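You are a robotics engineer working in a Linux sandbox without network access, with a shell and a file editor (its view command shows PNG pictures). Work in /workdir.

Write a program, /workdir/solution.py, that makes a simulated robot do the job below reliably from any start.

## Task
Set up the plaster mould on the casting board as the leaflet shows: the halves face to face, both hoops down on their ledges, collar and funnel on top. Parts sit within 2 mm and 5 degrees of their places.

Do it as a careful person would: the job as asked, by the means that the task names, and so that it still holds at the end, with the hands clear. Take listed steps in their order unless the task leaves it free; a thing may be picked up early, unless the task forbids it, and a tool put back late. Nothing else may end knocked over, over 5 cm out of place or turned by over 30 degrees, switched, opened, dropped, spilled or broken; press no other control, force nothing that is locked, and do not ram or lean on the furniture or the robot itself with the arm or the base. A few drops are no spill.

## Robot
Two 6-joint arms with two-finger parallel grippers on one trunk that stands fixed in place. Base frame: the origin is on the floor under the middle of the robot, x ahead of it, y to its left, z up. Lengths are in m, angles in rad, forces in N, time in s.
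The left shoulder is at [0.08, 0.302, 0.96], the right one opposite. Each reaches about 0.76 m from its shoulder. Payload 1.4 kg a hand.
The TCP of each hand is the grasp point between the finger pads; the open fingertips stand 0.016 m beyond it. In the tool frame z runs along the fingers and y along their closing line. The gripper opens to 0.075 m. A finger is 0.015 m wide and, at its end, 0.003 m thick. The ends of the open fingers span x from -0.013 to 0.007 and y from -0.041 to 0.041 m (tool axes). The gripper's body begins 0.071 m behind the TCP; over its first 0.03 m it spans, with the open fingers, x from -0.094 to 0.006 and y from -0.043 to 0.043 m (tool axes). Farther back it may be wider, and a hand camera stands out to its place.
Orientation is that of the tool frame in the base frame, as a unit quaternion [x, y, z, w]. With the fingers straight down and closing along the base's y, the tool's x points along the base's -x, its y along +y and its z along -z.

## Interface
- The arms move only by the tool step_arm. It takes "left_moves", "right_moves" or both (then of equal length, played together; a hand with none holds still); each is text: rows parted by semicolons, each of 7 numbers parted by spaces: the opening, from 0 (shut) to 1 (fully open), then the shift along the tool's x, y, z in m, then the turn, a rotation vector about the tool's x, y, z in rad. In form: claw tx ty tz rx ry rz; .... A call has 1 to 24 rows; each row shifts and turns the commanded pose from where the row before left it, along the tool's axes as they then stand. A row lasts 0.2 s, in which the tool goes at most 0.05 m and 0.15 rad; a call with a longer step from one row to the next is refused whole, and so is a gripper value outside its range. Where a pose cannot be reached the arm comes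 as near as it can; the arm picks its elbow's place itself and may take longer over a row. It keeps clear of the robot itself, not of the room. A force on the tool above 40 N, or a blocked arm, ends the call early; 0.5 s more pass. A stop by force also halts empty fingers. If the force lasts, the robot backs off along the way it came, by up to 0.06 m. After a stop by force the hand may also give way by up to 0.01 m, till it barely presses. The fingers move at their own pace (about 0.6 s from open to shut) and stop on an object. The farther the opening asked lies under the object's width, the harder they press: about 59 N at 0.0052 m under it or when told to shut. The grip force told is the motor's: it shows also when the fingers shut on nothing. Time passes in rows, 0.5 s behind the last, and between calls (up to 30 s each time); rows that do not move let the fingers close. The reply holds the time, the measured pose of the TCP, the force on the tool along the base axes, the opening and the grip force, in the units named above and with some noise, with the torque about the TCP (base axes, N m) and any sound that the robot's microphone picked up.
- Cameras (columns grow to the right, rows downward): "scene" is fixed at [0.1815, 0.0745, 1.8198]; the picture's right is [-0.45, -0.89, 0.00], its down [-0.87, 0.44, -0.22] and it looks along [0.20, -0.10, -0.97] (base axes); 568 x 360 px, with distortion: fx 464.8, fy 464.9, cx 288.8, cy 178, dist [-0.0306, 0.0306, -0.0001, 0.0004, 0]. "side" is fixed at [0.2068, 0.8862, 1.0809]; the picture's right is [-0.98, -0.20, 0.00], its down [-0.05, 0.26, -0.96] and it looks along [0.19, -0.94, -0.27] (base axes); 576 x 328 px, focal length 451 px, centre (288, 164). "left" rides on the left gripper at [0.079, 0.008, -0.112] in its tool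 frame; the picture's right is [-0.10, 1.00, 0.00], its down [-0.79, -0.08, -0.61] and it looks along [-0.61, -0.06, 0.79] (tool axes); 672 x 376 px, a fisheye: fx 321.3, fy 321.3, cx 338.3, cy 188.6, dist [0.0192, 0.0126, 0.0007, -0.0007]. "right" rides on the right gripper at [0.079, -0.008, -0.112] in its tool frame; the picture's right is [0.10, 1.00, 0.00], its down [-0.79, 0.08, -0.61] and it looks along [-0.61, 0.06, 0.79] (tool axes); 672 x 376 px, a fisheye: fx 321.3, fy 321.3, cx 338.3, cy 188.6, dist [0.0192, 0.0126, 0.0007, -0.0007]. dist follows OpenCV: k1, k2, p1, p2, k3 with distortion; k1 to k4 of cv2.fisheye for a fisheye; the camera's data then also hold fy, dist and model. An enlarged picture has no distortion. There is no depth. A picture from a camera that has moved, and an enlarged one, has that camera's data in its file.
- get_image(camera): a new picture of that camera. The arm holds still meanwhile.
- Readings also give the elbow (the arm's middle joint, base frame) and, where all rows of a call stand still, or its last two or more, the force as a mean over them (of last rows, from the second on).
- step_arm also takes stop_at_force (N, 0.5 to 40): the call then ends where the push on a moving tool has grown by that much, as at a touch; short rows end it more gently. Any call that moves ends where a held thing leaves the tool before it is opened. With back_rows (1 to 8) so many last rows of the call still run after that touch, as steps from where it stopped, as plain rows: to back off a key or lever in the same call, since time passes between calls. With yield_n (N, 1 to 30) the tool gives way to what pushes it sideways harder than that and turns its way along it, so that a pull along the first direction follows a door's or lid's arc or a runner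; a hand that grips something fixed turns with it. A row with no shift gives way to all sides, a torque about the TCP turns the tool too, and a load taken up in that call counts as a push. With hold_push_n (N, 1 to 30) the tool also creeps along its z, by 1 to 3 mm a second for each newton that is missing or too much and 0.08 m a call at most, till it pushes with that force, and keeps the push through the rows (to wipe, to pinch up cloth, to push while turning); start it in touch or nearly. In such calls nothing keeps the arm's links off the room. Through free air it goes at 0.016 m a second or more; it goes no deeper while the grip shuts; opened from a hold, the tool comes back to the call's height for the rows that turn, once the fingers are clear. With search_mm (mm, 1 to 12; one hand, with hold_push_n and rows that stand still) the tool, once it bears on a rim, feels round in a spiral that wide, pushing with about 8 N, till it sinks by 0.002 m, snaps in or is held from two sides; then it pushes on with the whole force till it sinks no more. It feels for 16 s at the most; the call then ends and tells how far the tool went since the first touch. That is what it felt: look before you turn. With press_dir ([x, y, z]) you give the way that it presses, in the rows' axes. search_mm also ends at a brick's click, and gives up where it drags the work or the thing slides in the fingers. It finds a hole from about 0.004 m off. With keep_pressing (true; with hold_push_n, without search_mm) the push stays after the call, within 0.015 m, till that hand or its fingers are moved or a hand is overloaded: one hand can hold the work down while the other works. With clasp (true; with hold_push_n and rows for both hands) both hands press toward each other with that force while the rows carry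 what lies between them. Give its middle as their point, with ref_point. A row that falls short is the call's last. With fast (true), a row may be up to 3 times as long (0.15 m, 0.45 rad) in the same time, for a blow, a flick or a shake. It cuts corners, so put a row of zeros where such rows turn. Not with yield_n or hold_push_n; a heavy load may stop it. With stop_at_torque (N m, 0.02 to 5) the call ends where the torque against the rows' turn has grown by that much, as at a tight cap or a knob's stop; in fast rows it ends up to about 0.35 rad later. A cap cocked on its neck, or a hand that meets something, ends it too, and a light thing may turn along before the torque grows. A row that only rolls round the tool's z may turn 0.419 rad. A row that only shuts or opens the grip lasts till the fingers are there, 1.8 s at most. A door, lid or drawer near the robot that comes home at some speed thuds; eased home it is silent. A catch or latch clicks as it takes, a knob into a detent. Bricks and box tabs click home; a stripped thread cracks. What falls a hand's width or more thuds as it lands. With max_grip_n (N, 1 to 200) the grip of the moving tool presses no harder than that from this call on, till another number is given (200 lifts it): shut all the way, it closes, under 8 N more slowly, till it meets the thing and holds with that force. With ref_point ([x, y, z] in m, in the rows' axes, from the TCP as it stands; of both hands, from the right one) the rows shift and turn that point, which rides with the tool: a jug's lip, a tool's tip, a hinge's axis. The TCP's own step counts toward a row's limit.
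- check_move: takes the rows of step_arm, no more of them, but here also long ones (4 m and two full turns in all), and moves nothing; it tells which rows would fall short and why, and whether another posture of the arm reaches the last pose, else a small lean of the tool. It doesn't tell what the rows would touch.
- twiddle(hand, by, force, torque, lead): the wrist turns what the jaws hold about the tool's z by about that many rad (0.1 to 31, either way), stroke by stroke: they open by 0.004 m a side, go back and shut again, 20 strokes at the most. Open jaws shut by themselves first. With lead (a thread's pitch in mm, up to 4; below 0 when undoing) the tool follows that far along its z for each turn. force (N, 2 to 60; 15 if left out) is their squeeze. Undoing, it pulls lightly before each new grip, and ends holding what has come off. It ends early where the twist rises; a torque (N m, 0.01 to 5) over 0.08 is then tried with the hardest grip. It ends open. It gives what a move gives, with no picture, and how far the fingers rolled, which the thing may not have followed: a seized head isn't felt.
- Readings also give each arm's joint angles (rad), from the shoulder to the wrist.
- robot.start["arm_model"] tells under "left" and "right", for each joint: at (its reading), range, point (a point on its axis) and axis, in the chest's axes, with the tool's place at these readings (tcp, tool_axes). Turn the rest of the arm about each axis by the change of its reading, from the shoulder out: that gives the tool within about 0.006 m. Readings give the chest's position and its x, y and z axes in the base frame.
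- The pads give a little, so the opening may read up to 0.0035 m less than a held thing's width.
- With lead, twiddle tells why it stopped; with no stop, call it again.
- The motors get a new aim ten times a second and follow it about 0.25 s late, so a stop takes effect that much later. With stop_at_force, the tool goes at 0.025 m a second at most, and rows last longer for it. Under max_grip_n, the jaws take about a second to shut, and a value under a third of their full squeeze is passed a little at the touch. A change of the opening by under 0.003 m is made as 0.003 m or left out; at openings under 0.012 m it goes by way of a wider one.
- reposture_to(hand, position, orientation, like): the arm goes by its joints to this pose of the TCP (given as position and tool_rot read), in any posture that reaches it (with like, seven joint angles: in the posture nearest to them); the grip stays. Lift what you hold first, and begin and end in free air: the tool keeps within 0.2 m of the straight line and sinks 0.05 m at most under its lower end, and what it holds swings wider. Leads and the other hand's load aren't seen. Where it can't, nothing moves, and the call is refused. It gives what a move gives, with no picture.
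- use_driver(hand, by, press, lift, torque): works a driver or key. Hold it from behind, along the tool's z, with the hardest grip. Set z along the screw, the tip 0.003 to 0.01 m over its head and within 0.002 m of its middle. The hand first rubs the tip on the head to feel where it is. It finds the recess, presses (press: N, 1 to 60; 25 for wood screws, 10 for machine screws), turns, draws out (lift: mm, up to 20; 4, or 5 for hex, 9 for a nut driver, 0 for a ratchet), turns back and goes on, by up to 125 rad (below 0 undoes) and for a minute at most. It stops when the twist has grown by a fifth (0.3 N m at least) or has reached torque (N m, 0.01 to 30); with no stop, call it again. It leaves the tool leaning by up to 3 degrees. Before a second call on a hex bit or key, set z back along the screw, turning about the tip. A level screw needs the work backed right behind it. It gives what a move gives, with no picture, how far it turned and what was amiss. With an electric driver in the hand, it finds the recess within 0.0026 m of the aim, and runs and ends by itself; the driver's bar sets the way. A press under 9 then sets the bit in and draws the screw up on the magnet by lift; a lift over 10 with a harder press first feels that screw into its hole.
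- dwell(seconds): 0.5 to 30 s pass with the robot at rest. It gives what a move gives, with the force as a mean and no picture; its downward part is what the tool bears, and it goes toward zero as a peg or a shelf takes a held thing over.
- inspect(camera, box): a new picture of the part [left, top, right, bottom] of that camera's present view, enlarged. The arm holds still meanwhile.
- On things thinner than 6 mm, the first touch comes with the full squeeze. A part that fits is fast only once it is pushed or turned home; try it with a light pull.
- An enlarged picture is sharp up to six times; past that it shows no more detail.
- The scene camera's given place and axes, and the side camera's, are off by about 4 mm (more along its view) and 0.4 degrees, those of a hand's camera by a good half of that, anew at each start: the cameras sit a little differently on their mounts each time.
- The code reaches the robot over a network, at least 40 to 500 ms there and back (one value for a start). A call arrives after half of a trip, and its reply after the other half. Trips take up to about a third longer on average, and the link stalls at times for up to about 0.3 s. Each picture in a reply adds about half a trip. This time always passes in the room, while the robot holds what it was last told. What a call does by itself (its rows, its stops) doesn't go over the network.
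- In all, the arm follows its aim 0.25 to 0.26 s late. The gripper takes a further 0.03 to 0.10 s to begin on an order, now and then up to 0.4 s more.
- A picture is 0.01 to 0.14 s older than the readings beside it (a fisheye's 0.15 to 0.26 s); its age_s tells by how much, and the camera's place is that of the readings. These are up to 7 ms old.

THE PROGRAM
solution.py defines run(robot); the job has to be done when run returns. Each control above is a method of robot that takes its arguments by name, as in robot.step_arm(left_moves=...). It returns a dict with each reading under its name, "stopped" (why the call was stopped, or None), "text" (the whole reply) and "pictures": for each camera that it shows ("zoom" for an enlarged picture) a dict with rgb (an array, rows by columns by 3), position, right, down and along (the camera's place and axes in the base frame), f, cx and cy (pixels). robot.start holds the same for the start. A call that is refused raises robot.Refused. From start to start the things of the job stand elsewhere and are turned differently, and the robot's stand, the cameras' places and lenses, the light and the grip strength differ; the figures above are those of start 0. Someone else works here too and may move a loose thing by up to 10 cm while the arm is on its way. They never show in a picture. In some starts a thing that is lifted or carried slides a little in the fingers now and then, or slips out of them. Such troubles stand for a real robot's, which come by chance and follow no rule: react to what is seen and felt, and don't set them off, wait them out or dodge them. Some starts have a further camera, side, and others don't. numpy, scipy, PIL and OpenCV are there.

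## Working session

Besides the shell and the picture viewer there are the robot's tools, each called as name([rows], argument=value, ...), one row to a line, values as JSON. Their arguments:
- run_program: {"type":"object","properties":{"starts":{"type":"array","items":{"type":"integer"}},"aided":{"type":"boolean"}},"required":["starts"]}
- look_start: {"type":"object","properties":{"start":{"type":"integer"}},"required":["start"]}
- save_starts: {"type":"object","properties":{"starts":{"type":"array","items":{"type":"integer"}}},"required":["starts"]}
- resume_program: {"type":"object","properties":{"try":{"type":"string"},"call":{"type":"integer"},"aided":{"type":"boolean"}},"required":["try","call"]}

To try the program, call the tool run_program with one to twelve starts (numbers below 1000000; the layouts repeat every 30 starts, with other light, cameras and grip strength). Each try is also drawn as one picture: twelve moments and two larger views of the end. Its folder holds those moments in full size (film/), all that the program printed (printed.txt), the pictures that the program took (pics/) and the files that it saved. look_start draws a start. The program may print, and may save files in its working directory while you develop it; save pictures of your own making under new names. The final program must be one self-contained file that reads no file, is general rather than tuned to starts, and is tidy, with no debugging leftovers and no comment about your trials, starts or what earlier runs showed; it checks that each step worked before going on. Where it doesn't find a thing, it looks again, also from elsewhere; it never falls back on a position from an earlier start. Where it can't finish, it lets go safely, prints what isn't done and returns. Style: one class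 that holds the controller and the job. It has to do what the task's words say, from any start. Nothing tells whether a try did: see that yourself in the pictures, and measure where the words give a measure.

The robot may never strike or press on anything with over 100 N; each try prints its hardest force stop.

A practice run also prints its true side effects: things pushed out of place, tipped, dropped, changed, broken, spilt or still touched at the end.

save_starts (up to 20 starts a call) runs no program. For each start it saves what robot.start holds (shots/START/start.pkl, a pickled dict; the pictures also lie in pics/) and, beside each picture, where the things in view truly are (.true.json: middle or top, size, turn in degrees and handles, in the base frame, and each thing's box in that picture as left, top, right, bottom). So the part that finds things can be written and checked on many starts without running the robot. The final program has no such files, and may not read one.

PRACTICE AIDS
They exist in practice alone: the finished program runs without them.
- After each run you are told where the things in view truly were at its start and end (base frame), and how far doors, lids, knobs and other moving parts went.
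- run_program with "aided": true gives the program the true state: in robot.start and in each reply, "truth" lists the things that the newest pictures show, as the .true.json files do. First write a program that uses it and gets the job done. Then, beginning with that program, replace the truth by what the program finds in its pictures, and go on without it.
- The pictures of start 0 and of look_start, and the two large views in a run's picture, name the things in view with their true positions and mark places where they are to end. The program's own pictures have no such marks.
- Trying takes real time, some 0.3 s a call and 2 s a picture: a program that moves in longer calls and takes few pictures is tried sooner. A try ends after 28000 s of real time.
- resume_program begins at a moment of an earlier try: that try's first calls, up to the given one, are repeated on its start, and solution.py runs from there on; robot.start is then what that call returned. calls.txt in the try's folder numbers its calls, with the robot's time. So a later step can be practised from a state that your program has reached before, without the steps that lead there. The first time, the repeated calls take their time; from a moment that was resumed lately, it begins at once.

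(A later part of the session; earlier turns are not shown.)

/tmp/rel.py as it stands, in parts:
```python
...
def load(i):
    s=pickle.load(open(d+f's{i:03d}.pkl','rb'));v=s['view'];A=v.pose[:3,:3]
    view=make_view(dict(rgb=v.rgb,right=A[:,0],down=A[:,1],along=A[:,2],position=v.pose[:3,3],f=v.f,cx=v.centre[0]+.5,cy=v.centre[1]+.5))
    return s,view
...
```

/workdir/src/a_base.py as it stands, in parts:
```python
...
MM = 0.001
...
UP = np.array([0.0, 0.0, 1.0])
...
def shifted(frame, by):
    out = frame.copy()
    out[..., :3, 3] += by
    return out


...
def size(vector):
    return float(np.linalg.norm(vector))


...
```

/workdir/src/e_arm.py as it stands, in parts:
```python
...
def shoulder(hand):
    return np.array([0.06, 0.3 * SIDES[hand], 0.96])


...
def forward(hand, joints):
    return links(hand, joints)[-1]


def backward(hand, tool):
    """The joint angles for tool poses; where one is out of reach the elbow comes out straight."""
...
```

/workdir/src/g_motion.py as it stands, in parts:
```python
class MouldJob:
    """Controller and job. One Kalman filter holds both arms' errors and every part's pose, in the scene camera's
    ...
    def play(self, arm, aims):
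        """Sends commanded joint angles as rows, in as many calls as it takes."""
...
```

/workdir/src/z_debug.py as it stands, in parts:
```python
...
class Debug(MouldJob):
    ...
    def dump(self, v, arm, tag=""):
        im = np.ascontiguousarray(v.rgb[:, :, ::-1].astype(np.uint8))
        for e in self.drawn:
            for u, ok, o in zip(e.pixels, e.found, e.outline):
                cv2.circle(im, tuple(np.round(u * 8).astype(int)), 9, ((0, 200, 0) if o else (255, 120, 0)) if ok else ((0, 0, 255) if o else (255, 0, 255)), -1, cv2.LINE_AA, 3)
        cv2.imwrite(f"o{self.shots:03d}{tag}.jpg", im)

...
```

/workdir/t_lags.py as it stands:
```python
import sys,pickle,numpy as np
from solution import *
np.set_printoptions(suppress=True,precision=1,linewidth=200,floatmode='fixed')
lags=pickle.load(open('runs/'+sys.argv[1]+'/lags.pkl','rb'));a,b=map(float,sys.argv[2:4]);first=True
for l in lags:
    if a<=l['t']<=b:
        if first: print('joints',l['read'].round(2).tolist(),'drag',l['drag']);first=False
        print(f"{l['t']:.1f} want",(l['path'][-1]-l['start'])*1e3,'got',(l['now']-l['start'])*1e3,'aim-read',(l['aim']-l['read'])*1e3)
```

```bash
cd /workdir && python3 t_lag.py runs/016_start* runs/015*
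```

```text
joint 1 idle n 661 drift 0.2
    same +0.5-2: n159 0.0±1.0 | -0.5-2: n126 0.0±1.1 | +2-5: n71 -0.4±1.7 | -2-5: n45 -0.6±1.6 | +5-12: n19 -1.9±2.7 | -5-12: n8 -0.5±1.6 | +12-60: n10 0.1±4.9 | -12-60: n3 -4.3±6.5
    rev  +0.5-2: n79 -0.1±0.8 | -0.5-2: n74 -0.1±0.7 | +2-5: n29 -1.5±1.5 | -2-5: n35 -1.0±1.7 | +5-12: n10 -3.6±1.9 | -5-12: n14 -2.3±2.8 | +12-60: n4 -4.3±5.7 | -12-60: n9 -1.0±2.5
joint 2 idle n 166 drift 2.5
    same +0.5-2: n38 1.5±4.5 | -0.5-2: n21 2.4±3.7 | +2-5: n130 0.8±3.4 | -2-5: n48 2.3±4.2 | +5-12: n298 -0.4±4.1 | -5-12: n49 -0.2±4.9 | +12-60: n247 0.6±3.4 | -12-60: n24 -2.7±7.9
    rev  +0.5-2: n19 0.5±2.4 | -0.5-2: n21 1.4±4.1 | +2-5: n42 -0.5±3.7 | -2-5: n35 -0.4±4.1 | +5-12: n52 -1.8±4.1 | -5-12: n46 -2.5±4.9 | +12-60: n35 -0.6±6.9 | -12-60: n34 -3.0±10.9
joint 3 idle n 348 drift 7.6
    same +0.5-2: n28 1.6±3.2 | -0.5-2: n3 1.2±5.5 | +2-5: n58 -0.4±5.0 | -2-5: n5 11.1±7.2 | +5-12: n230 -0.1±4.7 | -5-12: n4 2.4±14.5 | +12-60: n391 -0.4±7.6 | -12-60: n24 2.1±19.1
    rev  +0.5-2: n6 2.2±5.6 | -0.5-2: n12 5.1±5.8 | +2-5: n12 0.5±3.8 | -2-5: n12 0.3±4.5 | +5-12: n24 0.3±6.9 | -5-12: n9 1.6±6.4 | +12-60: n66 0.3±10.5 | -12-60: n20 3.5±11.6
joint 4 idle n 174 drift 4.8
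    same +0.5-2: .. | -0.5-2: n5 0.6±7.0 | +2-5: n20 -0.5±6.9 | -2-5: n36 2.5±6.8 | +5-12: n41 -4.5±6.0 | -5-12: n89 -0.2±7.1 | +12-60: n45 -10.7±18.5 | -12-60: n659 -0.8±6.2
    rev  +0.5-2: n2 12.0±5.7 | -0.5-2: .. | +2-5: n12 4.9±7.5 | -2-5: n9 0.7±4.5 | +5-12: n39 1.0±8.7 | -5-12: n18 1.0±4.0 | +12-60: n6 7.0±13.8 | -12-60: n47 -1.0±11.9
joint 5 idle n 506 drift 1.3
    same +0.5-2: n92 0.4±2.0 | -0.5-2: n120 0.3±2.8 | +2-5: n69 -1.0±2.4 | -2-5: n94 -0.7±2.7 | +5-12: n46 -2.0±2.8 | -5-12: n55 -3.9±3.6 | +12-60: n30 -10.8±10.6 | -12-60: n27 -11.6±12.4
    rev  +0.5-2: n57 1.8±2.1 | -0.5-2: n56 1.6±2.1 | +2-5: n65 1.0±2.2 | -2-5: n71 0.8±2.2 | +5-12: n22 -0.2±5.5 | -5-12: n20 -1.3±3.4 | +12-60: n10 -11.0±23.7 | -12-60: n10 -1.6±6.4
joint 6 idle n 367 drift 0.7
    same +0.5-2: n123 0.4±1.7 | -0.5-2: n78 0.8±1.9 | +2-5: n100 0.3±2.6 | -2-5: n70 0.1±2.4 | +5-12: n39 -0.7±3.6 | -5-12: n38 -0.9±2.8 | +12-60: n14 -2.5±3.2 | -12-60: n14 -2.1±6.8
    rev  +0.5-2: n108 1.4±1.8 | -0.5-2: n91 1.1±1.9 | +2-5: n108 0.3±2.5 | -2-5: n104 0.7±2.4 | +5-12: n42 -1.2±3.0 | -5-12: n39 -0.9±2.7 | +12-60: n9 -2.2±3.3 | -12-60: n13 -1.6±3.3
```

```bash
cd /workdir && python3 t_lags.py 016_start46 98 147; grep -n "" runs/016_start46/calls.txt | sed -n 75,90p | cut -c1-250
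```

```text
joints [0.7, 0.93, 0.77, 1.28, 1.75, 0.69] drag [1.2 1.0 1.0 1.0 0.8 0.9]
98.2 want [  625.3   657.4 -1246.2   444.3   508.0  1974.3] got [  632.0   649.3 -1236.7   447.7   505.1  1975.0] aim-read [ -0.3  11.6 -19.7   5.2   5.2   4.9]
100.2 want [ -21.8   68.9 -119.0   59.7    3.7  -15.5] got [ -20.1   61.8 -111.1   59.8    0.6  -12.6] aim-read [ -4.6  11.9 -19.6   6.6   6.1  -6.6]
101.2 want [-3.2  0.0  0.0 -4.0  0.0 -3.9] got [-2.1 -0.3  0.9 -8.4 -0.9 -1.3] aim-read [-4.3 -9.0 -6.7 -3.9  1.5 -6.8]
102.7 want [  0.4  -1.0  31.3 -23.2   4.0  -1.5] got [  0.1 -10.2  38.2 -24.1   0.2  -4.1] aim-read [ -0.5 -21.7   1.0  -5.6   7.1  -3.9]
104.1 want [  0.4   2.9  28.8 -28.6   3.8   2.7] got [  0.2   5.7  38.4 -33.0   3.3   2.1] aim-read [-0.7  5.7 -1.2 -3.5  5.3  5.6]
105.2 want [  0.4  -7.4  22.8 -23.4   0.6   0.7] got [ -0.1  -8.4  29.9 -26.4  -1.0  -0.1] aim-read [  0.2 -25.5  -0.6  -3.9   6.3   5.9]
106.4 want [  0.5  -2.0  22.5 -23.6   1.6   0.9] got [  0.9  -9.9  30.8 -25.3  -0.2  -0.0] aim-read [  4.0 -21.3  -2.1  -4.3   6.7   6.1]
107.8 want [ -0.3   6.0  18.9 -23.7   1.7   1.1] got [ -0.4   6.7  10.3 -14.1   1.1   3.3] aim-read [  1.5   5.8   7.3 -10.9   5.8   4.0]
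109.4 want [ 0.0  3.9  0.0 -5.6  0.0 -5.8] got [  0.0  15.4 -12.9  -1.7   1.1  -5.4] aim-read [-0.0 -0.6  8.7 -8.2 -1.1 -5.4]
110.4 want [ 0.0 -4.7  0.0  5.7  0.0  3.2] got [ -0.1   2.0 -24.8  25.1   0.5   3.1] aim-read [  0.6 -28.8  19.5  -5.3  -0.5   5.3]
111.7 want [0.0 5.1 0.0 0.0 0.0 4.3] got [ 0.1  3.5 -5.1 -3.9  0.7 -0.0] aim-read [-0.4  6.8 -0.2  5.2 -0.7  7.9]
113.3 want [0.0 5.7 0.0 4.8 0.0 2.0] got [  0.2  11.4 -16.8  10.7   0.5   1.6] aim-read [-0.7  2.7 11.5  2.1 -0.5  5.9]
114.3 want [0.0 0.0 0.0 7.2 0.0 0.0] got [-0.0 -1.5  0.8 -3.3 -0.2 -1.4] aim-read [ 0.1 -7.1 -6.5 12.1  0.3  2.3]
115.6 want [0.0 4.1 0.0 8.5 0.0 2.2] got [  0.1   4.8 -13.5  10.3   0.2   3.4] aim-read [-0.3  5.1  8.8  4.7 -0.2  5.0]
117.2 want [0.0 5.7 0.0 6.7 0.0 0.0] got [-0.1  4.8 -7.5  5.8  1.5 -0.1] aim-read [ 0.5  6.0  2.3  6.2 -1.5  0.2]
118.5 want [1.1 4.9 0.0 6.0 0.0 0.0] got [  0.7  16.2 -32.8  20.7   1.2   0.4] aim-read [ 4.1 -1.2 27.6 -3.2 -1.2 -0.4]
119.7 want [1.0 5.6 0.0 7.5 0.0 0.0] got [ 0.1 -1.0  3.2 -4.8 -0.1 -0.1] aim-read [ 4.4  8.8 -9.5 13.0  0.2  0.1]
121.2 want [ -2.6 -41.5 106.6 -68.3  -8.1  -4.1] got [ -1.0 -43.3 100.7 -74.5  -0.7  -0.0] aim-read [ -6.2 -22.3   8.7   0.5 -13.6 -10.6]
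122.6 want [ -1.4   1.2  23.8 -11.2  -7.4  -4.0] got [ -1.1  -6.8  22.9 -22.5  -3.6  -2.9] aim-read [-3.8 14.2  3.8  5.9 -9.3 -6.7]
124.0 want [ 0.0  7.9  4.6  9.8 -3.5 -0.8] got [ 0.1  0.5 -0.9  0.9  0.3 -3.3] aim-read [-0.5  9.9  6.6 11.4 -7.9 -4.1]
125.1 want [-0.1  7.4  5.5  8.9 -3.8  2.5] got [ 0.1  1.8 -3.8  3.3 -1.0  1.7] aim-read [-0.4  9.2  9.9  9.8 -7.6  5.9]
126.1 want [-0.2  5.6  9.3  5.6 -2.8  0.8] got [ 0.0 -0.9  1.2 -0.4 -0.0  0.1] aim-read [-0.2 10.5  9.6 10.7 -7.9  5.9]
127.5 want [-0.1  6.5  7.9  6.4 -3.1 -0.3] got [ 0.0 -1.7  4.6 -2.3 -0.1 -0.3] aim-read [-0.2 12.5  7.3 13.5 -8.3  0.4]
128.6 want [-0.2  8.2  3.3  8.8 -2.9 -0.0] got [ -0.1   6.5 -13.0   9.1   0.8  -0.1] aim-read [ 0.7  9.0 16.2  8.1 -9.3  0.2]
129.6 want [-0.1  1.6 16.3 -0.4 -3.7  0.1] got [ 0.3 -2.5  5.2 -3.0 -0.4  0.4] aim-read [-1.3 11.1 13.3  4.1 -9.4 -0.6]
132.1 want [  -0.0   18.2 -271.0  226.5   -0.5   -2.3] got [  -0.0   16.9 -248.8  221.7   -1.0   -3.5] aim-read [  0.6 -26.7 -31.1  11.0   1.3  -4.7]
133.5 want [ -0.9  19.2  46.0 -37.4  -2.4   2.5] got [ -1.1  32.4  61.7 -37.4 -11.5   3.8] aim-read [-3.9  0.6 -1.1 -8.8 -2.1  4.6]
135.1 want [ -0.2 -12.2 -20.0  -0.7   8.8  -1.3] got [  0.1   2.0 -37.3   5.9   9.2  -1.5] aim-read [ -0.4 -35.3  -7.4 -13.2   6.8  -5.2]
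136.3 want [ -0.1 -25.1  62.2 -40.5  -0.4   0.3] got [ -0.0 -27.0  61.5 -33.9  -0.0   0.1] aim-read [ -0.0 -26.6   6.9 -13.4   0.0   0.0]
137.8 want [  0.0  -6.2  40.0 -37.8  -0.4   0.3] got [  0.1 -12.5  41.5 -34.2  -0.2   0.1] aim-read [ -0.4 -23.8   5.7 -12.2   0.4  -0.1]
139.2 want [  0.0   0.3  33.6 -32.7  -0.1   0.2] got [ -0.0  -7.3  49.3 -43.4  -0.5   0.0] aim-read [ 0.1 -2.3 -2.9 -4.0  0.7  0.1]
140.5 want [  0.2   3.4  16.2 -16.9   0.4   0.3] got [  0.0  -3.7  41.8 -31.7   0.6   0.3] aim-read [-0.3 12.7 -9.8 -0.9 -1.0 -0.3]
141.5 want [  0.2   4.4   3.4 -11.4  -0.2   0.1] got [  0.0   6.6   4.8 -10.3   0.1   0.1] aim-read [-0.1  7.4  3.8 -9.7 -0.1 -0.1]
143.0 want [  0.3  -1.6  15.2 -15.7  -1.9  -1.1] got [-0.0  0.7 -1.1 -0.8 -5.0  0.1] aim-read [  0.2 -30.7  21.5 -24.1  -4.0  -6.8]
144.4 want [  0.4  -2.9  34.4 -32.4   3.1  -1.1] got [ -0.0  -6.5  26.4 -25.7   3.3  -0.3] aim-read [  0.2 -24.0  12.6 -15.8   6.8  -5.8]
146.1 want [0.0 7.2 0.0 0.0 0.0 2.8] got [  0.1  12.6 -15.0  11.6   0.7   2.1] aim-read [ -0.3   5.2  10.9 -12.5  -0.7   5.7]
75:75 117.2 s step_arm
76:76 118.5 s step_arm
77:77 119.7 s step_arm
78:78 121.2 s step_arm
79:79 122.6 s step_arm
80:80 122.7 s inspect
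81:81 124.0 s step_arm
82:82 125.1 s step_arm
83:83 126.1 s step_arm
84:84 126.2 s inspect
85:85 127.5 s step_arm
86:86 128.6 s step_arm
87:87 129.6 s step_arm
88:88 132.1 s step_arm
89:89 133.5 s step_arm
90:90 133.6 s inspect
```

```bash
cd /workdir && ls exp; cat build.py; ls runs/016_start46 | grep -v -E "^(o|s)[0-9]"; head -c 600 runs/016_start46/calls.txt; tail -n 30 exp/$(ls -t exp | head -1)
```

```text
joints.py
joints2.py
survey.py
import sys,glob
parts=sorted(f for f in glob.glob('/workdir/src/*.py') if not f.split('/')[-1].startswith('z_'))
parts.sort(key=lambda f:f.split('/')[-1].replace('c_','c1_'))
s=''.join(open(f).read() for f in parts)
if 'final' not in sys.argv: s+=open('/workdir/src/z_debug.py').read()
for a in sys.argv[1:]:
    if a.endswith('.py'): s+=open(a).read()
compile(s,'solution.py','exec')
open('/workdir/solution.py','w').write(s)
print(len(s.splitlines()),'lines')
calls.txt
film
film.png
lags.pkl
log.txt
pics
printed.txt
solution.py
1 5.6 s step_arm
2 10.3 s step_arm
3 10.4 s inspect
4 11.1 s inspect
5 12.7 s inspect
6 14.8 s inspect
7 17.6 s inspect
8 18.1 s inspect
9 21.5 s inspect
10 22.3 s inspect
11 28.6 s step_arm
12 28.7 s inspect
13 30.8 s step_arm
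14 30.9 s inspect
15 32.8 s step_arm
16 32.9 s inspect
17 34.3 s step_arm
18 35.6 s step_arm
19 36.8 s step_arm
20 38.0 s step_arm
21 38.2 s inspect
22 41.1 s step_arm
23 43.1 s step_arm
24 43.2 s inspect
25 47.6 s step_arm
26 47.7 s inspect
27 49.1 s step_arm
28 50.1 s step_arm
29 51.4 s step_arm
30 52.6 s step_arm
31 53.7 s step_arm
32 54.9 s step_arm
33 55.0 s inspec

def run(robot):
    self = MouldJob(robot)
    for arm in self.arms:
        self.park(arm) if False else self.play(arm, list(np.linspace(arm.aim, PARKED, 12)[1:]))
    whole = self.robot.start["pictures"]["scene"]
    extent = np.array(whole["rgb"].shape[1::-1])
    overview = self.picture("scene", [0, 0, *extent])
    labels = paint_labels(overview)
    self.table, self.easel = find_table(overview, labels), find_easel(overview, labels)
    patches = strange_patches(overview, labels, self.table, self.scenery()[1:], 4)
    n = 0
    for patch in sorted(patches, key=lambda p: size(on_level(overview, [p.mean(0)])[0, :2] - WORK_MIDDLE)):
        spot = on_level(overview, [patch.mean(0)])[0]
        if size(spot[:2] - WORK_MIDDLE) > 0.55 or n >= 12:
            continue
        n += 1
        corners = (np.array([patch.min(0), patch.max(0)]) - overview.centre) * whole["f"] / overview.f + [whole["cx"], whole["cy"]]
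        half = np.maximum(np.ptp(corners, axis=0) / 2 + 14, 31)
        self.picture("scene", np.clip([corners.mean(0) - half, corners.mean(0) + half], 0, extent).ravel())
```

```bash
cd /workdir && cat > exp/ext.py <<'EOF'


def run(robot):
    self = MouldJob(robot)
    arm = self.arms[1]
    log = []
    def go(tag, aims):
        self.play(arm, aims)
        log.append((tag, arm.aim.copy(), arm.read.copy(), self.reply['t'], np.array(self.reply['right_wrist_force'])))
    def cart(tag, d, n, rows=1):
        for _ in range(n):
            a = backward(arm.hand, shifted(forward(arm.hand, arm.aim), d))
            go(tag, [a] * (rows + 1))
    def joint(tag, j, d, n):
        for _ in range(n):
            a = arm.aim.copy(); a[j] += d
            go(tag, [a, a])
    q = np.array([0.3, 0.62, 0.8, 1.4, 1.57, 0.0])
    go('to', list(np.linspace(arm.aim, q, 14)[1:]))
    out = forward(arm.hand, q)[:3, 3] - shoulder(arm.hand); out[2] = 0; out /= size(out)
    cart('zero', 0 * out, 6)
    cart('in', -0.7 * MM * out, 14)
    cart('out', 0.7 * MM * out, 14)
    cart('up', 1.5 * MM * UP, 14)
    cart('down', -1.5 * MM * UP, 14)
    cart('zero', 0 * out, 4)
    joint('j2+', 1, 3e-3, 10)
    joint('j2-', 1, -3e-3, 14)
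    joint('j3+', 2, 4e-3, 10)
    joint('j3-', 2, -4e-3, 12)
    joint('j4+', 3, 4e-3, 10)
    joint('j4-', 3, -4e-3, 10)
    pickle.dump(log, open('ext.pkl', 'wb'))
    open('text.txt', 'w').write(self.reply['text'])
EOF
python3 build.py exp/ext.py
```

```text
1804 lines
```

run_program(starts=[0])

```text
start 0: the program ran to its end; ended at 157 s after 133 calls; force stops 0; side effects: none; picture: runs/017_start0/film.png
truly, at the start (base frame, m): casting board middle [0.44, 0.13, 0.763], turned -90.0 degrees; plaster mould foot middle [0.302, 0.095, 0.763], turned -19.0 degrees; plaster mould half middle [0.555, 0.213, 0.793], turned 57.0 degrees; plaster mould half middle [0.556, -0.019, 0.793], turned -53.0 degrees; blue mould hoop middle [0.308, 0.292, 0.757], turned -67.0 degrees; red mould hoop middle [0.565, 0.352, 0.757], turned -82.0 degrees; plaster mould collar middle [0.427, -0.03, 0.76], turned 154.0 degrees; yellow funnel middle [0.299, -0.016, 0.781], turned -105.0 degrees; funnel holder middle [0.299, -0.016, 0.76], turned -105.0 degrees
truly, at the end (base frame, m): casting board middle [0.44, 0.13, 0.763], turned -90.0 degrees; plaster mould foot middle [0.302, 0.095, 0.763], turned -19.0 degrees; plaster mould half middle [0.555, 0.213, 0.793], turned 57.0 degrees; plaster mould half middle [0.556, -0.019, 0.793], turned -53.0 degrees; blue mould hoop middle [0.308, 0.292, 0.757], turned -67.0 degrees; red mould hoop middle [0.565, 0.352, 0.757], turned -82.0 degrees; plaster mould collar middle [0.427, -0.03, 0.76], turned 154.0 degrees; yellow funnel middle [0.299, -0.016, 0.781], turned -105.0 degrees; funnel holder middle [0.299, -0.016, 0.76], turned -105.0 degrees; plaster mould leaflet middle [0.75, 0.102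, 0.883], turned -101.0 degrees
```

```bash
cd /workdir && cat runs/017_start0/text.txt; cat > t_ext.py <<'EOF'
import sys,pickle,numpy as np
from solution import *
np.set_printoptions(suppress=True,precision=1,linewidth=200,floatmode='fixed')
L=pickle.load(open(sys.argv[1],'rb'))
p=None
for tag,aim,read,t,f in L:
    A,R=forward('right',aim),forward('right',read)
    out=A[:3,3]-shoulder('right');out[2]=0;out/=size(out)
    d=R[:3,3]-A[:3,3]
    print(f"{tag:5s} aim {((aim-L[0][1])*1e3)[1:4]} read {((read-L[0][2])*1e3)[1:4]} read-aim {((read-aim)*1e3)[1:4]} r,z {d@out*1e3:.1f} {d[2]*1e3:.1f}", f)
EOF
python3 t_ext.py runs/017_start0/ext.pkl
```

```text
t: 157.2
left_position: [0.3045, 0.3229, 1.027]
left_tool_rot: [0.006, 1.0, -0.004, 0.002]
left_wrist_force: [-0.6, -0.1, 0.4]
left_torque: [0.02, 0.05, -0.02]
left_grip_width: 0.075
left_grip_force: 0.1
left_joint angles: [-0.082, 0.077, 0.0, 1.557, 1.504, 1.562, -0.094]
left_elbow: [0.1001, 0.3031, 1.2228]
right_position: [0.4802, -0.1698, 1.035]
right_tool_rot: [-0.148, 0.975, 0.026, 0.165]
right_wrist_force: [0.1, -0.4, -1.0]
right_torque: [-0.01, 0.01, -0.02]
right_grip_width: 0.075
right_grip_force: 0.0
right_joint angles: [0.3, 0.609, 0.0, 0.796, 1.403, 1.569, -0.002]
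right_elbow: [0.223, -0.2498, 1.177]
right joints allow a turn about the tool's z of: [2.094, -2.094]
chest position: [0.0001, 0.0002, 0.9599]
chest axes: [[1.0, 0.0, 0.0], [0.0, 1.0, 0.0], [0.0, 0.0, 1.0]]to    aim [0.0 0.0 0.0] read [0.0 0.0 0.0] read-aim [-17.9  20.2  -6.5] r,z -2.6 2.3 [ 1.1 -0.7 -0.2]
zero  aim [-0.0 -0.0  0.0] read [ 0.2  0.2 -0.1] read-aim [-17.7  20.4  -6.6] r,z -2.6 2.2 [-3.7 -1.3 -1.2]
zero  aim [-0.0 -0.0  0.0] read [ 0.3  0.1 -0.2] read-aim [-17.6  20.3  -6.7] r,z -2.6 2.2 [-3.3 -0.5 -1.2]
zero  aim [-0.0 -0.0  0.0] read [ 0.3  0.1 -0.2] read-aim [-17.6  20.3  -6.7] r,z -2.6 2.2 [-3.1 -1.8 -1.7]
zero  aim [ 0.0 -0.0  0.0] read [ 0.7 -0.6  0.0] read-aim [-17.3  19.6  -6.5] r,z -2.5 2.2 [-2.5 -1.7 -1.7]
zero  aim [-0.0 -0.0  0.0] read [ 0.7 -0.6  0.0] read-aim [-17.3  19.6  -6.5] r,z -2.5 2.2 [-2.1 -1.2 -2.1]
zero  aim [-0.0 -0.0  0.0] read [ 0.7 -0.6 -0.0] read-aim [-17.3  19.6  -6.5] r,z -2.5 2.2 [-3.0 -0.7 -1.4]
in    aim [-4.6  7.6 -3.0] read [ 0.7 -0.6 -0.0] read-aim [-12.7  12.0  -3.5] r,z -1.8 2.2 [-3.4 -1.8 -2.0]
in    aim [-9.1 15.1 -6.0] read [-0.3  5.5 -5.4] read-aim [-9.1 10.6 -5.9] r,z -0.8 1.2 [1.1 0.1 1.5]
in    aim [-13.6  22.5  -8.9] read [-0.3  5.4 -5.4] read-aim [-4.6  3.2 -3.0] r,z -0.1 1.2 [ 1.4 -0.1  1.7]
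in    aim [-18.1  29.8 -11.7] read [ -1.4  26.0 -13.0] read-aim [-1.3 16.4 -7.8] r,z -0.7 -3.6 [ 0.1 -1.1 -0.6]
in    aim [-22.5  37.0 -14.5] read [ -1.7  26.0 -12.8] read-aim [ 2.9  9.2 -4.8] r,z -0.0 -3.5 [ 1.3 -1.4  0.1]
in    aim [-26.9  44.1 -17.3] read [ -2.8  32.4 -16.2] read-aim [ 6.1  8.4 -5.4] r,z 0.4 -4.6 [8.5 1.0 3.7]
in    aim [-31.2  51.2 -20.0] read [ -3.0  33.2 -16.5] read-aim [10.3  2.3 -3.0] r,z 1.1 -4.8 [5.0 1.5 2.6]
in    aim [-35.5  58.1 -22.6] read [ -8.5  44.4 -17.8] read-aim [ 9.0  6.4 -1.7] r,z 0.0 -5.4 [-2.9  0.3 -1.7]
in    aim [-39.7  65.0 -25.3] read [-10.5  47.0 -19.3] read-aim [11.3  2.2 -0.5] r,z 0.5 -5.3 [6.0 1.1 2.4]
in    aim [-43.9  71.8 -27.8] read [-12.3  50.8 -19.4] read-aim [13.7 -0.8  1.9] r,z 0.6 -5.5 [5.6 1.5 2.2]
in    aim [-48.1  78.5 -30.4] read [-16.4  57.6 -21.2] read-aim [13.8 -0.7  2.7] r,z 0.4 -5.6 [4.4 1.7 2.6]
in    aim [-52.3  85.2 -32.9] read [-22.4  68.3 -24.7] read-aim [11.9  3.4  1.7] r,z -0.2 -5.9 [4.5 1.6 2.0]
in    aim [-56.4  91.7 -35.4] read [-26.6  73.6 -25.0] read-aim [11.8  2.0  3.9] r,z -0.5 -5.5 [4.5 0.6 1.7]
in    aim [-60.5  98.2 -37.8] read [-27.5  74.8 -25.5] read-aim [15.0 -3.3  5.8] r,z 0.1 -5.5 [4.3 1.0 1.0]
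out   aim [-56.4  91.7 -35.4] read [-27.6  74.9 -25.3] read-aim [10.8  3.3  3.5] r,z -0.7 -5.5 [4.4 0.7 2.5]
out   aim [-52.3  85.2 -32.9] read [-27.5  74.8 -25.4] read-aim [6.8 9.8 1.0] r,z -1.3 -5.5 [2.8 0.5 0.5]
out   aim [-48.1  78.5 -30.4] read [-27.2  74.1 -25.2] read-aim [ 3.0 15.8 -1.3] r,z -1.9 -5.4 [0.6 0.1 0.3]
out   aim [-43.9  71.8 -27.8] read [-26.6  73.4 -25.1] read-aim [-0.7 21.8 -3.7] r,z -2.5 -5.5 [-1.4  0.2 -1.6]
out   aim [-39.7  65.0 -25.3] read [-26.8  59.7 -24.9] read-aim [-5.1 14.9 -6.1] r,z -1.1 -1.7 [1.3 1.0 0.9]
out   aim [-35.5  58.1 -22.6] read [-26.0  53.8 -21.6] read-aim [-8.5 15.9 -5.4] r,z -1.7 -0.6 [-4.3 -1.4 -2.2]
out   aim [-31.2  51.2 -20.0] read [-26.0  53.6 -21.7] read-aim [-12.7  22.6  -8.2] r,z -2.3 -0.5 [-3.2 -1.3 -2.9]
out   aim [-26.9  44.1 -17.3] read [-23.7  38.4 -17.1] read-aim [-14.8  14.5  -6.3] r,z -1.7 2.5 [-4.5 -3.3 -3.7]
out   aim [-22.5  37.0 -14.5] read [-18.2  31.2 -16.6] read-aim [-13.7  14.4  -8.5] r,z -1.0 2.1 [-4.9 -1.6 -3.3]
out   aim [-18.1  29.8 -11.7] read [-18.2  31.2 -16.6] read-aim [-18.1  21.6 -11.3] r,z -1.7 2.1 [-4.3 -1.4 -2.9]
out   aim [-13.6  22.5  -8.9] read [-9.5 15.3 -9.8] read-aim [-13.8  13.0  -7.4] r,z -1.1 2.5 [-4.6 -1.8 -3.3]
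out   aim [-9.1 15.1 -6.0] read [-8.8 14.0 -9.3] read-aim [-17.6  19.1  -9.9] r,z -1.7 2.6 [-4.3 -1.9 -3.1]
out   aim [-4.6  7.6 -3.0] read [-1.1  2.3 -6.1] read-aim [-14.4  14.9  -9.5] r,z -0.9 2.4 [-5.0 -1.8 -2.4]
out   aim [-0.0  0.0 -0.0] read [-1.2  2.2 -6.0] read-aim [-19.1  22.4 -12.5] r,z -1.6 2.5 [-4.9 -1.0 -3.2]
up    aim [  4.2 -13.4   9.2] read [  4.7 -14.3   4.9] read-aim [-17.5  19.2 -10.8] r,z -1.4 2.6 [-5.3 -1.2 -3.9]
up    aim [  8.5 -27.1  18.6] read [  9.7 -29.9  16.5] read-aim [-16.8  17.4  -8.6] r,z -1.6 2.7 [-5.3 -1.9 -2.8]
up    aim [ 13.1 -41.2  28.1] read [ 14.3 -44.8  26.0] read-aim [-16.7  16.7  -8.6] r,z -1.5 2.9 [-4.6 -1.9 -2.9]
up    aim [ 17.9 -55.8  37.9] read [ 20.0 -60.7  35.1] read-aim [-15.8  15.3  -9.3] r,z -1.1 2.9 [-5.9 -1.4 -3.3]
up    aim [ 22.9 -70.8  47.9] read [ 23.1 -70.0  41.4] read-aim [-17.7  21.0 -13.1] r,z -1.1 2.4 [-4.3 -1.8 -3.3]
up    aim [ 28.1 -86.3  58.2] read [ 30.6 -90.9  55.2] read-aim [-15.5  15.6  -9.5] r,z -1.0 2.8 [-5.0 -1.7 -3.4]
up    aim [  33.7 -102.4   68.7] read [  38.5 -110.6   66.9] read-aim [-13.1  12.1  -8.3] r,z -0.6 2.7 [-5.3 -1.2 -4.0]
up    aim [  39.6 -119.2   79.6] read [  47.2 -132.4   81.1] read-aim [-10.3   7.0  -5.0] r,z -0.5 2.7 [-3.9 -1.5 -3.8]
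up    aim [  45.8 -136.6   90.8] read [  54.0 -153.2   93.5] read-aim [-9.8  3.6 -3.8] r,z -0.3 3.3 [-5.4 -1.8 -3.2]
up    aim [  52.4 -154.8  102.4] read [  59.8 -168.5  102.9] read-aim [-10.6   6.5  -6.0] r,z -0.2 3.0 [-4.8 -1.3 -4.0]
up    aim [  59.5 -173.9  114.4] read [  66.3 -185.2  114.4] read-aim [-11.1   8.8  -6.5] r,z -0.4 2.6 [-5.9 -1.7 -2.2]
up    aim [  67.1 -194.0  127.0] read [  76.3 -211.9  129.9] read-aim [-8.7  2.4 -3.6] r,z -0.2 3.2 [-5.7 -1.6 -3.8]
up    aim [  75.2 -215.4  140.2] read [  76.1 -211.9  130.0] read-aim [-17.1  23.7 -16.6] r,z -0.2 1.8 [-2.7 -1.5 -1.5]
up    aim [  84.1 -238.2  154.1] read [  77.6 -219.7  138.6] read-aim [-24.5  38.7 -22.0] r,z -1.3 1.3 [-4.6 -1.3 -3.1]
down  aim [  75.2 -215.4  140.2] read [  77.0 -218.4  138.0] read-aim [-16.2  17.2  -8.6] r,z -1.3 2.8 [-2.1 -1.3 -1.7]
down  aim [  67.1 -194.0  127.0] read [  77.1 -218.0  137.5] read-aim [-7.9 -3.8  4.0] r,z -1.2 4.2 [-1.4 -0.2 -0.9]
down  aim [  59.5 -173.9  114.4] read [  77.0 -206.1  128.8] read-aim [ -0.4 -12.0   7.9] r,z -0.5 3.0 [-1.7 -0.3 -0.9]
down  aim [  52.4 -154.8  102.4] read [  75.3 -190.3  119.2] read-aim [  4.9 -15.3  10.3] r,z -0.2 1.5 [2.6 0.4 1.1]
down  aim [  45.8 -136.6   90.8] read [  74.9 -179.1  112.7] read-aim [ 11.1 -22.3  15.4] r,z -0.1 0.5 [2.7 0.2 1.6]
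down  aim [  39.6 -119.2   79.6] read [  72.6 -140.9   91.3] read-aim [15.1 -1.5  5.2] r,z 0.1 -6.1 [3.8 1.2 2.8]
down  aim [  33.7 -102.4   68.7] read [  69.9 -132.3   84.6] read-aim [18.3 -9.7  9.3] r,z 0.4 -5.5 [5.5 0.9 2.8]
down  aim [ 28.1 -86.3  58.2] read [  63.4 -114.6   71.2] read-aim [17.3 -8.0  6.5] r,z 0.8 -5.4 [6.2 2.3 3.2]
down  aim [ 22.9 -70.8  47.9] read [ 54.1 -92.2  58.5] read-aim [13.3 -1.2  4.1] r,z 0.2 -5.4 [6.7 2.4 3.7]
down  aim [ 17.9 -55.8  37.9] read [ 52.3 -80.2  49.7] read-aim [16.5 -4.2  5.3] r,z 0.5 -6.0 [5.9 1.7 2.5]
down  aim [ 13.1 -41.2  28.1] read [ 47.7 -68.1  42.4] read-aim [16.7 -6.6  7.8] r,z 0.2 -5.5 [4.5 1.3 2.5]
down  aim [  8.5 -27.1  18.6] read [ 39.5 -47.3  29.3] read-aim [13.0 -0.0  4.2] r,z -0.1 -5.6 [5.1 0.3 2.5]
down  aim [  4.2 -13.4   9.2] read [ 36.1 -36.7  21.3] read-aim [14.0 -3.1  5.7] r,z 0.0 -5.2 [0.8 1.3 0.0]
down  aim [-0.0  0.0 -0.0] read [ 33.3 -25.9  14.8] read-aim [15.4 -5.7  8.3] r,z -0.2 -5.2 [5.4 2.0 3.5]
zero  aim [-0.0  0.0 -0.0] read [ 33.3 -25.9  14.8] read-aim [15.4 -5.7  8.3] r,z -0.2 -5.2 [4.9 1.5 3.0]
zero  aim [-0.0  0.0 -0.0] read [ 33.2 -25.8  15.0] read-aim [15.3 -5.6  8.5] r,z -0.2 -5.2 [4.2 1.6 3.2]
zero  aim [-0.0  0.0 -0.0] read [ 33.2 -25.8  15.0] read-aim [15.3 -5.6  8.5] r,z -0.2 -5.2 [5.3 1.0 2.5]
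zero  aim [-0.0  0.0 -0.0] read [ 33.1 -25.9  15.0] read-aim [15.1 -5.7  8.5] r,z -0.2 -5.1 [5.5 0.4 2.8]
j2+   aim [ 3.0  0.0 -0.0] read [ 30.1 -14.6   6.3] read-aim [ 9.1  5.6 -0.2] r,z -0.2 -5.3 [4.3 1.3 2.5]
j2+   aim [ 6.0  0.0 -0.0] read [ 30.3 -14.0   4.5] read-aim [ 6.3  6.2 -2.0] r,z -0.0 -4.2 [2.9 1.1 1.3]
j2+   aim [ 9.0  0.0 -0.0] read [28.9 -1.9 -2.5] read-aim [ 2.0 18.3 -9.0] r,z -0.5 -5.4 [-1.6 -1.1 -0.8]
j2+   aim [12.0  0.0 -0.0] read [28.1 -1.4 -2.6] read-aim [-1.9 18.8 -9.1] r,z -0.7 -3.9 [2.7 1.3 0.4]
j2+   aim [15.0  0.0 -0.0] read [28.9 -3.6 -0.2] read-aim [-4.1 16.6 -6.7] r,z -1.1 -2.5 [-3.1 -0.8 -2.7]
j2+   aim [18.0  0.0 -0.0] read [29.6 -8.3  4.3] read-aim [-6.4 11.9 -2.1] r,z -1.7 -0.4 [-3.4 -2.0 -2.6]
j2+   aim [21.0  0.0 -0.0] read [29.6 -8.3  4.3] read-aim [-9.4 11.9 -2.2] r,z -1.8 0.9 [-1.7 -0.8 -0.3]
j2+   aim [24.0  0.0 -0.0] read [29.6 -7.5  1.8] read-aim [-12.4  12.7  -4.7] r,z -1.5 2.0 [ 0.6 -0.4  0.5]
j2+   aim [27.0  0.0 -0.0] read [ 36.7 -15.3   7.6] read-aim [-8.2  4.9  1.1] r,z -1.5 2.1 [-5.1 -1.1 -2.9]
j2+   aim [30.0  0.0 -0.0] read [ 36.7 -15.1   7.0] read-aim [-11.2   5.1   0.5] r,z -1.6 3.4 [-1.4 -0.8 -0.2]
j2-   aim [27.0  0.0 -0.0] read [ 36.9 -15.5   7.4] read-aim [-8.0  4.7  0.9] r,z -1.4 2.1 [-4.2 -2.0 -1.3]
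j2-   aim [24.0  0.0 -0.0] read [ 36.5 -15.8   6.2] read-aim [-5.5  4.4 -0.3] r,z -0.9 1.1 [-0.7  0.1 -0.5]
j2-   aim [21.0  0.0 -0.0] read [ 36.6 -17.1   7.9] read-aim [-2.4  3.1  1.4] r,z -0.9 0.1 [-4.0 -1.9 -2.9]
j2-   aim [18.0  0.0 -0.0] read [ 35.8 -25.7  11.9] read-aim [-0.2 -5.5  5.4] r,z -0.5 1.4 [3.4 1.5 2.4]
j2-   aim [15.0  0.0 -0.0] read [ 36.6 -26.1  12.0] read-aim [ 3.7 -5.9  5.5] r,z -0.2 -0.1 [-0.5  0.1 -1.0]
j2-   aim [12.0  0.0 -0.0] read [ 36.8 -31.7  18.0] read-aim [  6.8 -11.5  11.5] r,z -0.6 -0.2 [-4.6 -1.7 -2.1]
j2-   aim [ 9.0  0.0 -0.0] read [ 34.9 -19.3   2.7] read-aim [ 7.9  0.9 -3.8] r,z 1.3 -3.5 [1.0 0.2 0.3]
j2-   aim [ 6.0  0.0 -0.0] read [ 34.6 -19.2   3.0] read-aim [10.6  1.0 -3.5] r,z 1.4 -4.6 [ 0.8 -0.5 -0.9]
j2-   aim [ 3.0  0.0 -0.0] read [ 34.5 -19.1   7.8] read-aim [13.5  1.1  1.3] r,z 0.4 -6.0 [-0.5 -0.4 -1.3]
j2-   aim [-0.0  0.0 -0.0] read [ 32.9 -31.2  13.5] read-aim [ 14.9 -11.0   7.0] r,z 0.9 -3.6 [7.3 2.3 4.0]
j2-   aim [-3.0  0.0 -0.0] read [ 34.4 -32.9  15.3] read-aim [ 19.5 -12.7   8.8] r,z 1.1 -5.1 [ 1.2 -0.2 -1.7]
j2-   aim [-6.0  0.0 -0.0] read [ 25.7 -19.5   5.7] read-aim [13.7  0.7 -0.8] r,z 1.0 -5.9 [ 1.4 -0.4 -0.5]
j2-   aim [-9.0  0.0 -0.0] read [ 26.7 -27.7  13.7] read-aim [17.8 -7.5  7.2] r,z 0.6 -5.7 [-2.7 -2.4 -2.6]
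j2-   aim [-12.0   0.0  -0.0] read [ 19.4 -20.9   4.4] read-aim [13.4 -0.7 -2.0] r,z 1.6 -5.4 [9.6 3.2 5.0]
j3+   aim [-12.0   4.0  -0.0] read [ 11.8 -15.3   6.4] read-aim [ 5.8  0.9 -0.1] r,z 0.3 -2.7 [7.8 2.9 4.3]
j3+   aim [-12.0   8.0  -0.0] read [ 13.7 -15.5  13.7] read-aim [ 7.7 -3.3  7.2] r,z -0.7 -2.6 [-2.4 -1.4 -2.0]
j3+   aim [-12.0  12.0  -0.0] read [ 12.4 -14.0  11.6] read-aim [ 6.4 -5.8  5.2] r,z 0.0 -1.3 [2.1 0.9 0.8]
j3+   aim [-12.0  16.0  -0.0] read [11.7 -8.4  9.5] read-aim [ 5.8 -4.2  3.0] r,z 0.3 -1.4 [2.6 1.7 1.2]
j3+   aim [-12.0  20.0  -0.0] read [11.9  1.9  8.0] read-aim [6.0 2.1 1.6] r,z -0.3 -3.1 [2.7 0.8 2.8]
j3+   aim [-12.0  24.0  -0.0] read [11.3 13.8  0.9] read-aim [ 5.4 10.0 -5.6] r,z 0.2 -4.7 [ 1.4 -0.3  0.1]
j3+   aim [-12.0  28.0  -0.0] read [ 7.4 11.5 10.1] read-aim [1.5 3.7 3.6] r,z -1.3 -1.7 [6.6 1.5 4.0]
j3+   aim [-12.0  32.0  -0.0] read [ 8.5 11.1  6.7] read-aim [ 2.6 -0.7  0.2] r,z 0.2 -0.9 [ 0.5 -0.3 -1.4]
j3+   aim [-12.0  36.0  -0.0] read [ 8.5 11.1  6.7] read-aim [ 2.6 -4.7  0.2] r,z 0.8 0.2 [ 0.5 -0.7  0.3]
j3+   aim [-12.0  40.0  -0.0] read [ 8.1 19.3  4.2] read-aim [ 2.2 -0.5 -2.3] r,z 0.8 -0.7 [-0.2 -0.1  0.5]
j3-   aim [-12.0  36.0  -0.0] read [ 8.0 19.2  4.3] read-aim [ 2.1  3.4 -2.2] r,z 0.1 -1.7 [-0.1 -0.1  0.4]
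j3-   aim [-12.0  32.0  -0.0] read [ 9.1  8.8 13.3] read-aim [ 3.1 -3.0  6.8] r,z -1.0 -0.7 [-3.0 -0.9 -2.7]
j3-   aim [-12.0  28.0  -0.0] read [ 8.1 10.2  6.4] read-aim [ 2.2  2.4 -0.1] r,z -0.2 -1.5 [2.0 0.1 1.8]
j3-   aim [-12.0  24.0  -0.0] read [8.8 6.9 9.6] read-aim [2.8 3.1 3.1] r,z -1.0 -2.1 [-2.9 -0.7 -2.5]
j3-   aim [-12.0  20.0  -0.0] read [8.8 6.7 9.4] read-aim [2.9 6.9 3.0] r,z -1.5 -3.1 [ 0.0 -0.4  0.0]
j3-   aim [-12.0  16.0  -0.0] read [ 10.4 -12.4  14.7] read-aim [ 4.5 -8.2  8.2] r,z -0.5 0.1 [-7.6 -1.8 -3.8]
j3-   aim [-12.0  12.0  -0.0] read [7.2 1.6 6.1] read-aim [ 1.2  9.8 -0.3] r,z -1.3 -3.1 [-4.3 -1.4 -3.4]
j3-   aim [-12.0   8.0  -0.0] read [ 7.3 -3.3  7.6] read-aim [1.4 8.9 1.1] r,z -1.5 -3.0 [-1.5 -0.9 -1.1]
j3-   aim [-12.0   4.0  -0.0] read [ 7.2 -5.1  7.7] read-aim [ 1.2 11.1  1.2] r,z -1.8 -3.5 [-3.2 -1.3 -1.7]
j3-   aim [-12.0   0.0  -0.0] read [  7.1 -24.4  14.6] read-aim [ 1.2 -4.2  8.1] r,z -1.3 0.3 [-2.1  0.1 -1.4]
j3-   aim [-12.0  -4.0  -0.0] read [  6.8 -18.8   2.9] read-aim [ 0.8  5.4 -3.6] r,z 0.2 -1.7 [3.4 1.3 2.7]
j3-   aim [-12.0  -8.0  -0.0] read [  7.2 -18.8   3.2] read-aim [ 1.2  9.4 -3.3] r,z -0.4 -2.9 [-1.4 -0.4 -1.2]
j4+   aim [-12.0  -8.0   4.0] read [  6.7 -18.8   2.9] read-aim [ 0.8  9.4 -7.6] r,z 0.6 -2.6 [2.0 0.3 1.1]
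j4+   aim [-12.0  -8.0   8.0] read [  6.6 -19.1  10.2] read-aim [ 0.7  9.1 -4.3] r,z -0.2 -2.6 [ 0.0  0.3 -1.1]
j4+   aim [-12.0  -8.0  12.0] read [  8.6 -22.3  18.5] read-aim [2.6 5.9 0.0] r,z -0.7 -2.7 [-6.2 -2.2 -5.2]
j4+   aim [-12.0  -8.0  16.0] read [  6.8 -20.7  17.1] read-aim [ 0.8  7.5 -5.4] r,z 0.3 -2.1 [2.6 1.0 1.3]
j4+   aim [-12.0  -8.0  20.0] read [  6.9 -21.6  19.7] read-aim [ 1.0  6.6 -6.7] r,z 0.8 -1.9 [ 0.4 -0.6 -0.3]
j4+   aim [-12.0  -8.0  24.0] read [  7.1 -19.2  20.4] read-aim [  1.2   9.0 -10.1] r,z 1.2 -2.5 [2.1 0.5 0.8]
j4+   aim [-12.0  -8.0  28.0] read [  7.0 -12.2  25.6] read-aim [ 1.0 16.0 -8.9] r,z -0.1 -4.4 [-5.6 -2.0 -3.9]
j4+   aim [-12.0  -8.0  32.0] read [  5.2 -11.7  29.1] read-aim [-0.7 16.5 -9.4] r,z -0.1 -3.8 [3.3 0.8 1.7]
j4+   aim [-12.0  -8.0  36.0] read [  7.1 -21.5  43.3] read-aim [1.2 6.7 0.9] r,z -1.1 -2.2 [-2.9 -1.3 -2.7]
j4+   aim [-12.0  -8.0  40.0] read [  6.4 -21.0  42.8] read-aim [ 0.5  7.2 -3.7] r,z -0.1 -2.0 [2.8 0.5 0.7]
j4-   aim [-12.0  -8.0  36.0] read [  6.8 -21.7  42.9] read-aim [0.8 6.5 0.5] r,z -1.0 -2.1 [-2.0 -1.0 -2.4]
j4-   aim [-12.0  -8.0  32.0] read [  6.6 -21.4  37.5] read-aim [ 0.7  6.8 -1.0] r,z -0.7 -2.0 [1.5 0.9 0.8]
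j4-   aim [-12.0  -8.0  28.0] read [  5.6 -21.1  32.2] read-aim [-0.3  7.1 -2.3] r,z -0.5 -1.7 [2.9 1.5 2.1]
j4-   aim [-12.0  -8.0  24.0] read [  6.7 -24.8  33.6] read-aim [0.8 3.4 3.1] r,z -1.2 -1.3 [-3.2 -1.1 -2.4]
j4-   aim [-12.0  -8.0  20.0] read [  6.4 -23.7  27.4] read-aim [0.4 4.5 0.9] r,z -0.8 -1.4 [2.4 0.9 1.5]
j4-   aim [-12.0  -8.0  16.0] read [  7.8 -25.7  27.9] read-aim [1.8 2.5 5.4] r,z -1.5 -1.6 [-3.5 -0.9 -3.2]
j4-   aim [-12.0  -8.0  12.0] read [  6.4 -24.1  22.1] read-aim [0.4 4.1 3.6] r,z -1.4 -1.4 [1.3 1.1 0.3]
j4-   aim [-12.0  -8.0   8.0] read [  6.7 -24.8  16.1] read-aim [0.7 3.4 1.6] r,z -0.8 -1.3 [-1.4 -0.5 -0.1]
j4-   aim [-12.0  -8.0   4.0] read [  6.5 -24.8  16.2] read-aim [0.5 3.4 5.7] r,z -1.8 -1.4 [-2.4 -1.1 -1.3]
j4-   aim [-12.0  -8.0  -0.0] read [  6.4 -24.5   9.1] read-aim [0.5 3.7 2.6] r,z -1.1 -1.3 [ 0.1 -0.4 -1.0]
```

```bash
cd /workdir && cat > t_ext2.py <<'EOF'
import sys,pickle,numpy as np
from solution import *
from scipy.optimize import least_squares
np.set_printoptions(suppress=True,precision=2,linewidth=200,floatmode='fixed')
L=pickle.load(open(sys.argv[1],'rb'))
aim=np.array([l[1] for l in L]);read=np.array([l[2] for l in L]);F=np.array([l[4] for l in L])
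ok=aim[1:,2]>0.63
A=forward('right',aim)
def score(q):
    out=[];P=[]
    for j in (1,2,3):
        def res(p): return (np.clip(read[:-1,j],q[1:,j]+p[0]-p[1],q[1:,j]+p[0]+p[1])-read[1:,j])[ok]*1e3
        r=least_squares(res,[np.mean(read[:,j]-q[:,j]),0.004],x_scale=1e-3);out.append(np.sqrt(np.mean(r.fun**2)));P.append(r.x*1e3)
    return np.array(out),np.array(P).ravel()
print('none',*score(aim))
for g in (0.5*MM,MM,2*MM):
    R=[]
    for o in product(np.arange(5)/5,repeat=3):
        T=A.copy();o=np.array(o);T[:,:3,3]=(np.round(A[:,:3,3]/g+o)-o)*g
        s,p=score(backward('right',T));R.append((size(s),o,s,p))
    R.sort(key=lambda r:r[0])
    for r in R[:3]+R[60:61]: print(g,*r)
EOF
OMP_NUM_THREADS=1 python3 t_ext2.py runs/017_start0/ext.pkl
```

```text
none [1.94 5.80 3.72] [-0.15 15.19  6.67  9.54 -1.48  6.24]
0.0005 6.838236330775362 [0.60 0.80 0.80] [1.92 5.50 3.57] [-1.16 15.35  7.89  9.55 -1.92  6.24]
0.0005 6.844848445038131 [0.60 0.00 0.80] [1.90 5.51 3.59] [-1.04 15.30  7.73  9.48 -1.84  6.23]
0.0005 6.846616626595237 [0.60 0.20 0.80] [1.90 5.52 3.58] [-0.95 15.27  7.52  9.49 -1.79  6.26]
0.0005 7.127592953212737 [0.00 0.20 0.60] [1.95 5.77 3.70] [-0.12 15.35  6.04  9.94 -1.90  6.45]
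0.001 6.874033052584452 [0.80 0.40 0.00] [1.88 5.48 3.70] [-1.27 15.40  8.01 10.31 -2.26  6.56]
0.001 6.874131359311736 [0.80 0.20 0.00] [1.95 5.47 3.67] [-1.41 15.50  8.28 10.42 -2.46  6.49]
0.001 6.897858344110998 [0.80 0.60 0.00] [1.91 5.50 3.70] [-0.99 15.44  7.38 10.28 -1.99  6.54]
0.001 7.5181328965346506 [0.60 0.00 0.80] [2.15 6.17 3.71] [-1.45 15.76  6.64 11.72 -1.71  6.50]
0.002 7.648171761631599 [0.20 0.20 0.60] [2.32 6.02 4.10] [-1.11 15.87  6.90 11.01 -1.65  6.61]
0.002 7.687459202696257 [0.40 0.60 0.60] [2.23 6.07 4.16] [-1.69 15.59  6.97 11.76 -1.58  7.14]
0.002 7.691569091288905 [0.40 0.40 0.60] [2.14 6.10 4.16] [-2.27 15.62  7.80 11.88 -1.86  7.00]
0.002 8.422697099222821 [0.40 0.80 0.40] [2.21 6.87 4.35] [-1.84 15.64  6.46 13.42 -0.66  7.55]
```

```bash
cd /workdir && python3 - <<'EOF'
s=open('exp/ext.py').read()
i=s.index("    cart('zero', 0 * out, 6)");j=s.index("    pickle.dump")
s=s[:i]+'''    side = np.cross(UP, out)
    cart('out', 0.15 * MM * out, 45)
    cart('side', 0.15 * MM * side, 35)
    joint('j6', 5, 0.8e-3, 30)
    joint('j2+', 1, 0.6e-3, 40)
'''+s[j:]
s=s.replace("np.array(self.reply['right_wrist_force'])","np.r_[self.reply['right_wrist_force'], self.reply['right_torque']]")
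open('exp/ext2.py','w').write(s)
EOF
python3 build.py exp/ext2.py
```

```text
1797 lines
```

run_program(starts=[0])

```text
start 0: the program ran to its end; ended at 178 s after 151 calls; force stops 0; side effects: none; picture: runs/018_start0/film.png
truly, at the start (base frame, m): casting board middle [0.44, 0.13, 0.763], turned -90.0 degrees; plaster mould foot middle [0.302, 0.095, 0.763], turned -19.0 degrees; plaster mould half middle [0.555, 0.213, 0.793], turned 57.0 degrees; plaster mould half middle [0.556, -0.019, 0.793], turned -53.0 degrees; blue mould hoop middle [0.308, 0.292, 0.757], turned -67.0 degrees; red mould hoop middle [0.565, 0.352, 0.757], turned -82.0 degrees; plaster mould collar middle [0.427, -0.03, 0.76], turned 154.0 degrees; yellow funnel middle [0.299, -0.016, 0.781], turned -105.0 degrees; funnel holder middle [0.299, -0.016, 0.76], turned -105.0 degrees
truly, at the end (base frame, m): casting board middle [0.44, 0.13, 0.763], turned -90.0 degrees; plaster mould foot middle [0.302, 0.095, 0.763], turned -19.0 degrees; plaster mould half middle [0.555, 0.213, 0.793], turned 57.0 degrees; plaster mould half middle [0.556, -0.019, 0.793], turned -53.0 degrees; blue mould hoop middle [0.308, 0.292, 0.757], turned -67.0 degrees; red mould hoop middle [0.565, 0.352, 0.757], turned -82.0 degrees; plaster mould collar middle [0.427, -0.03, 0.76], turned 154.0 degrees; yellow funnel middle [0.299, -0.016, 0.781], turned -105.0 degrees; funnel holder middle [0.299, -0.016, 0.76], turned -105.0 degrees; plaster mould leaflet middle [0.75, 0.102, 0.883], turned -101.0 degrees
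```

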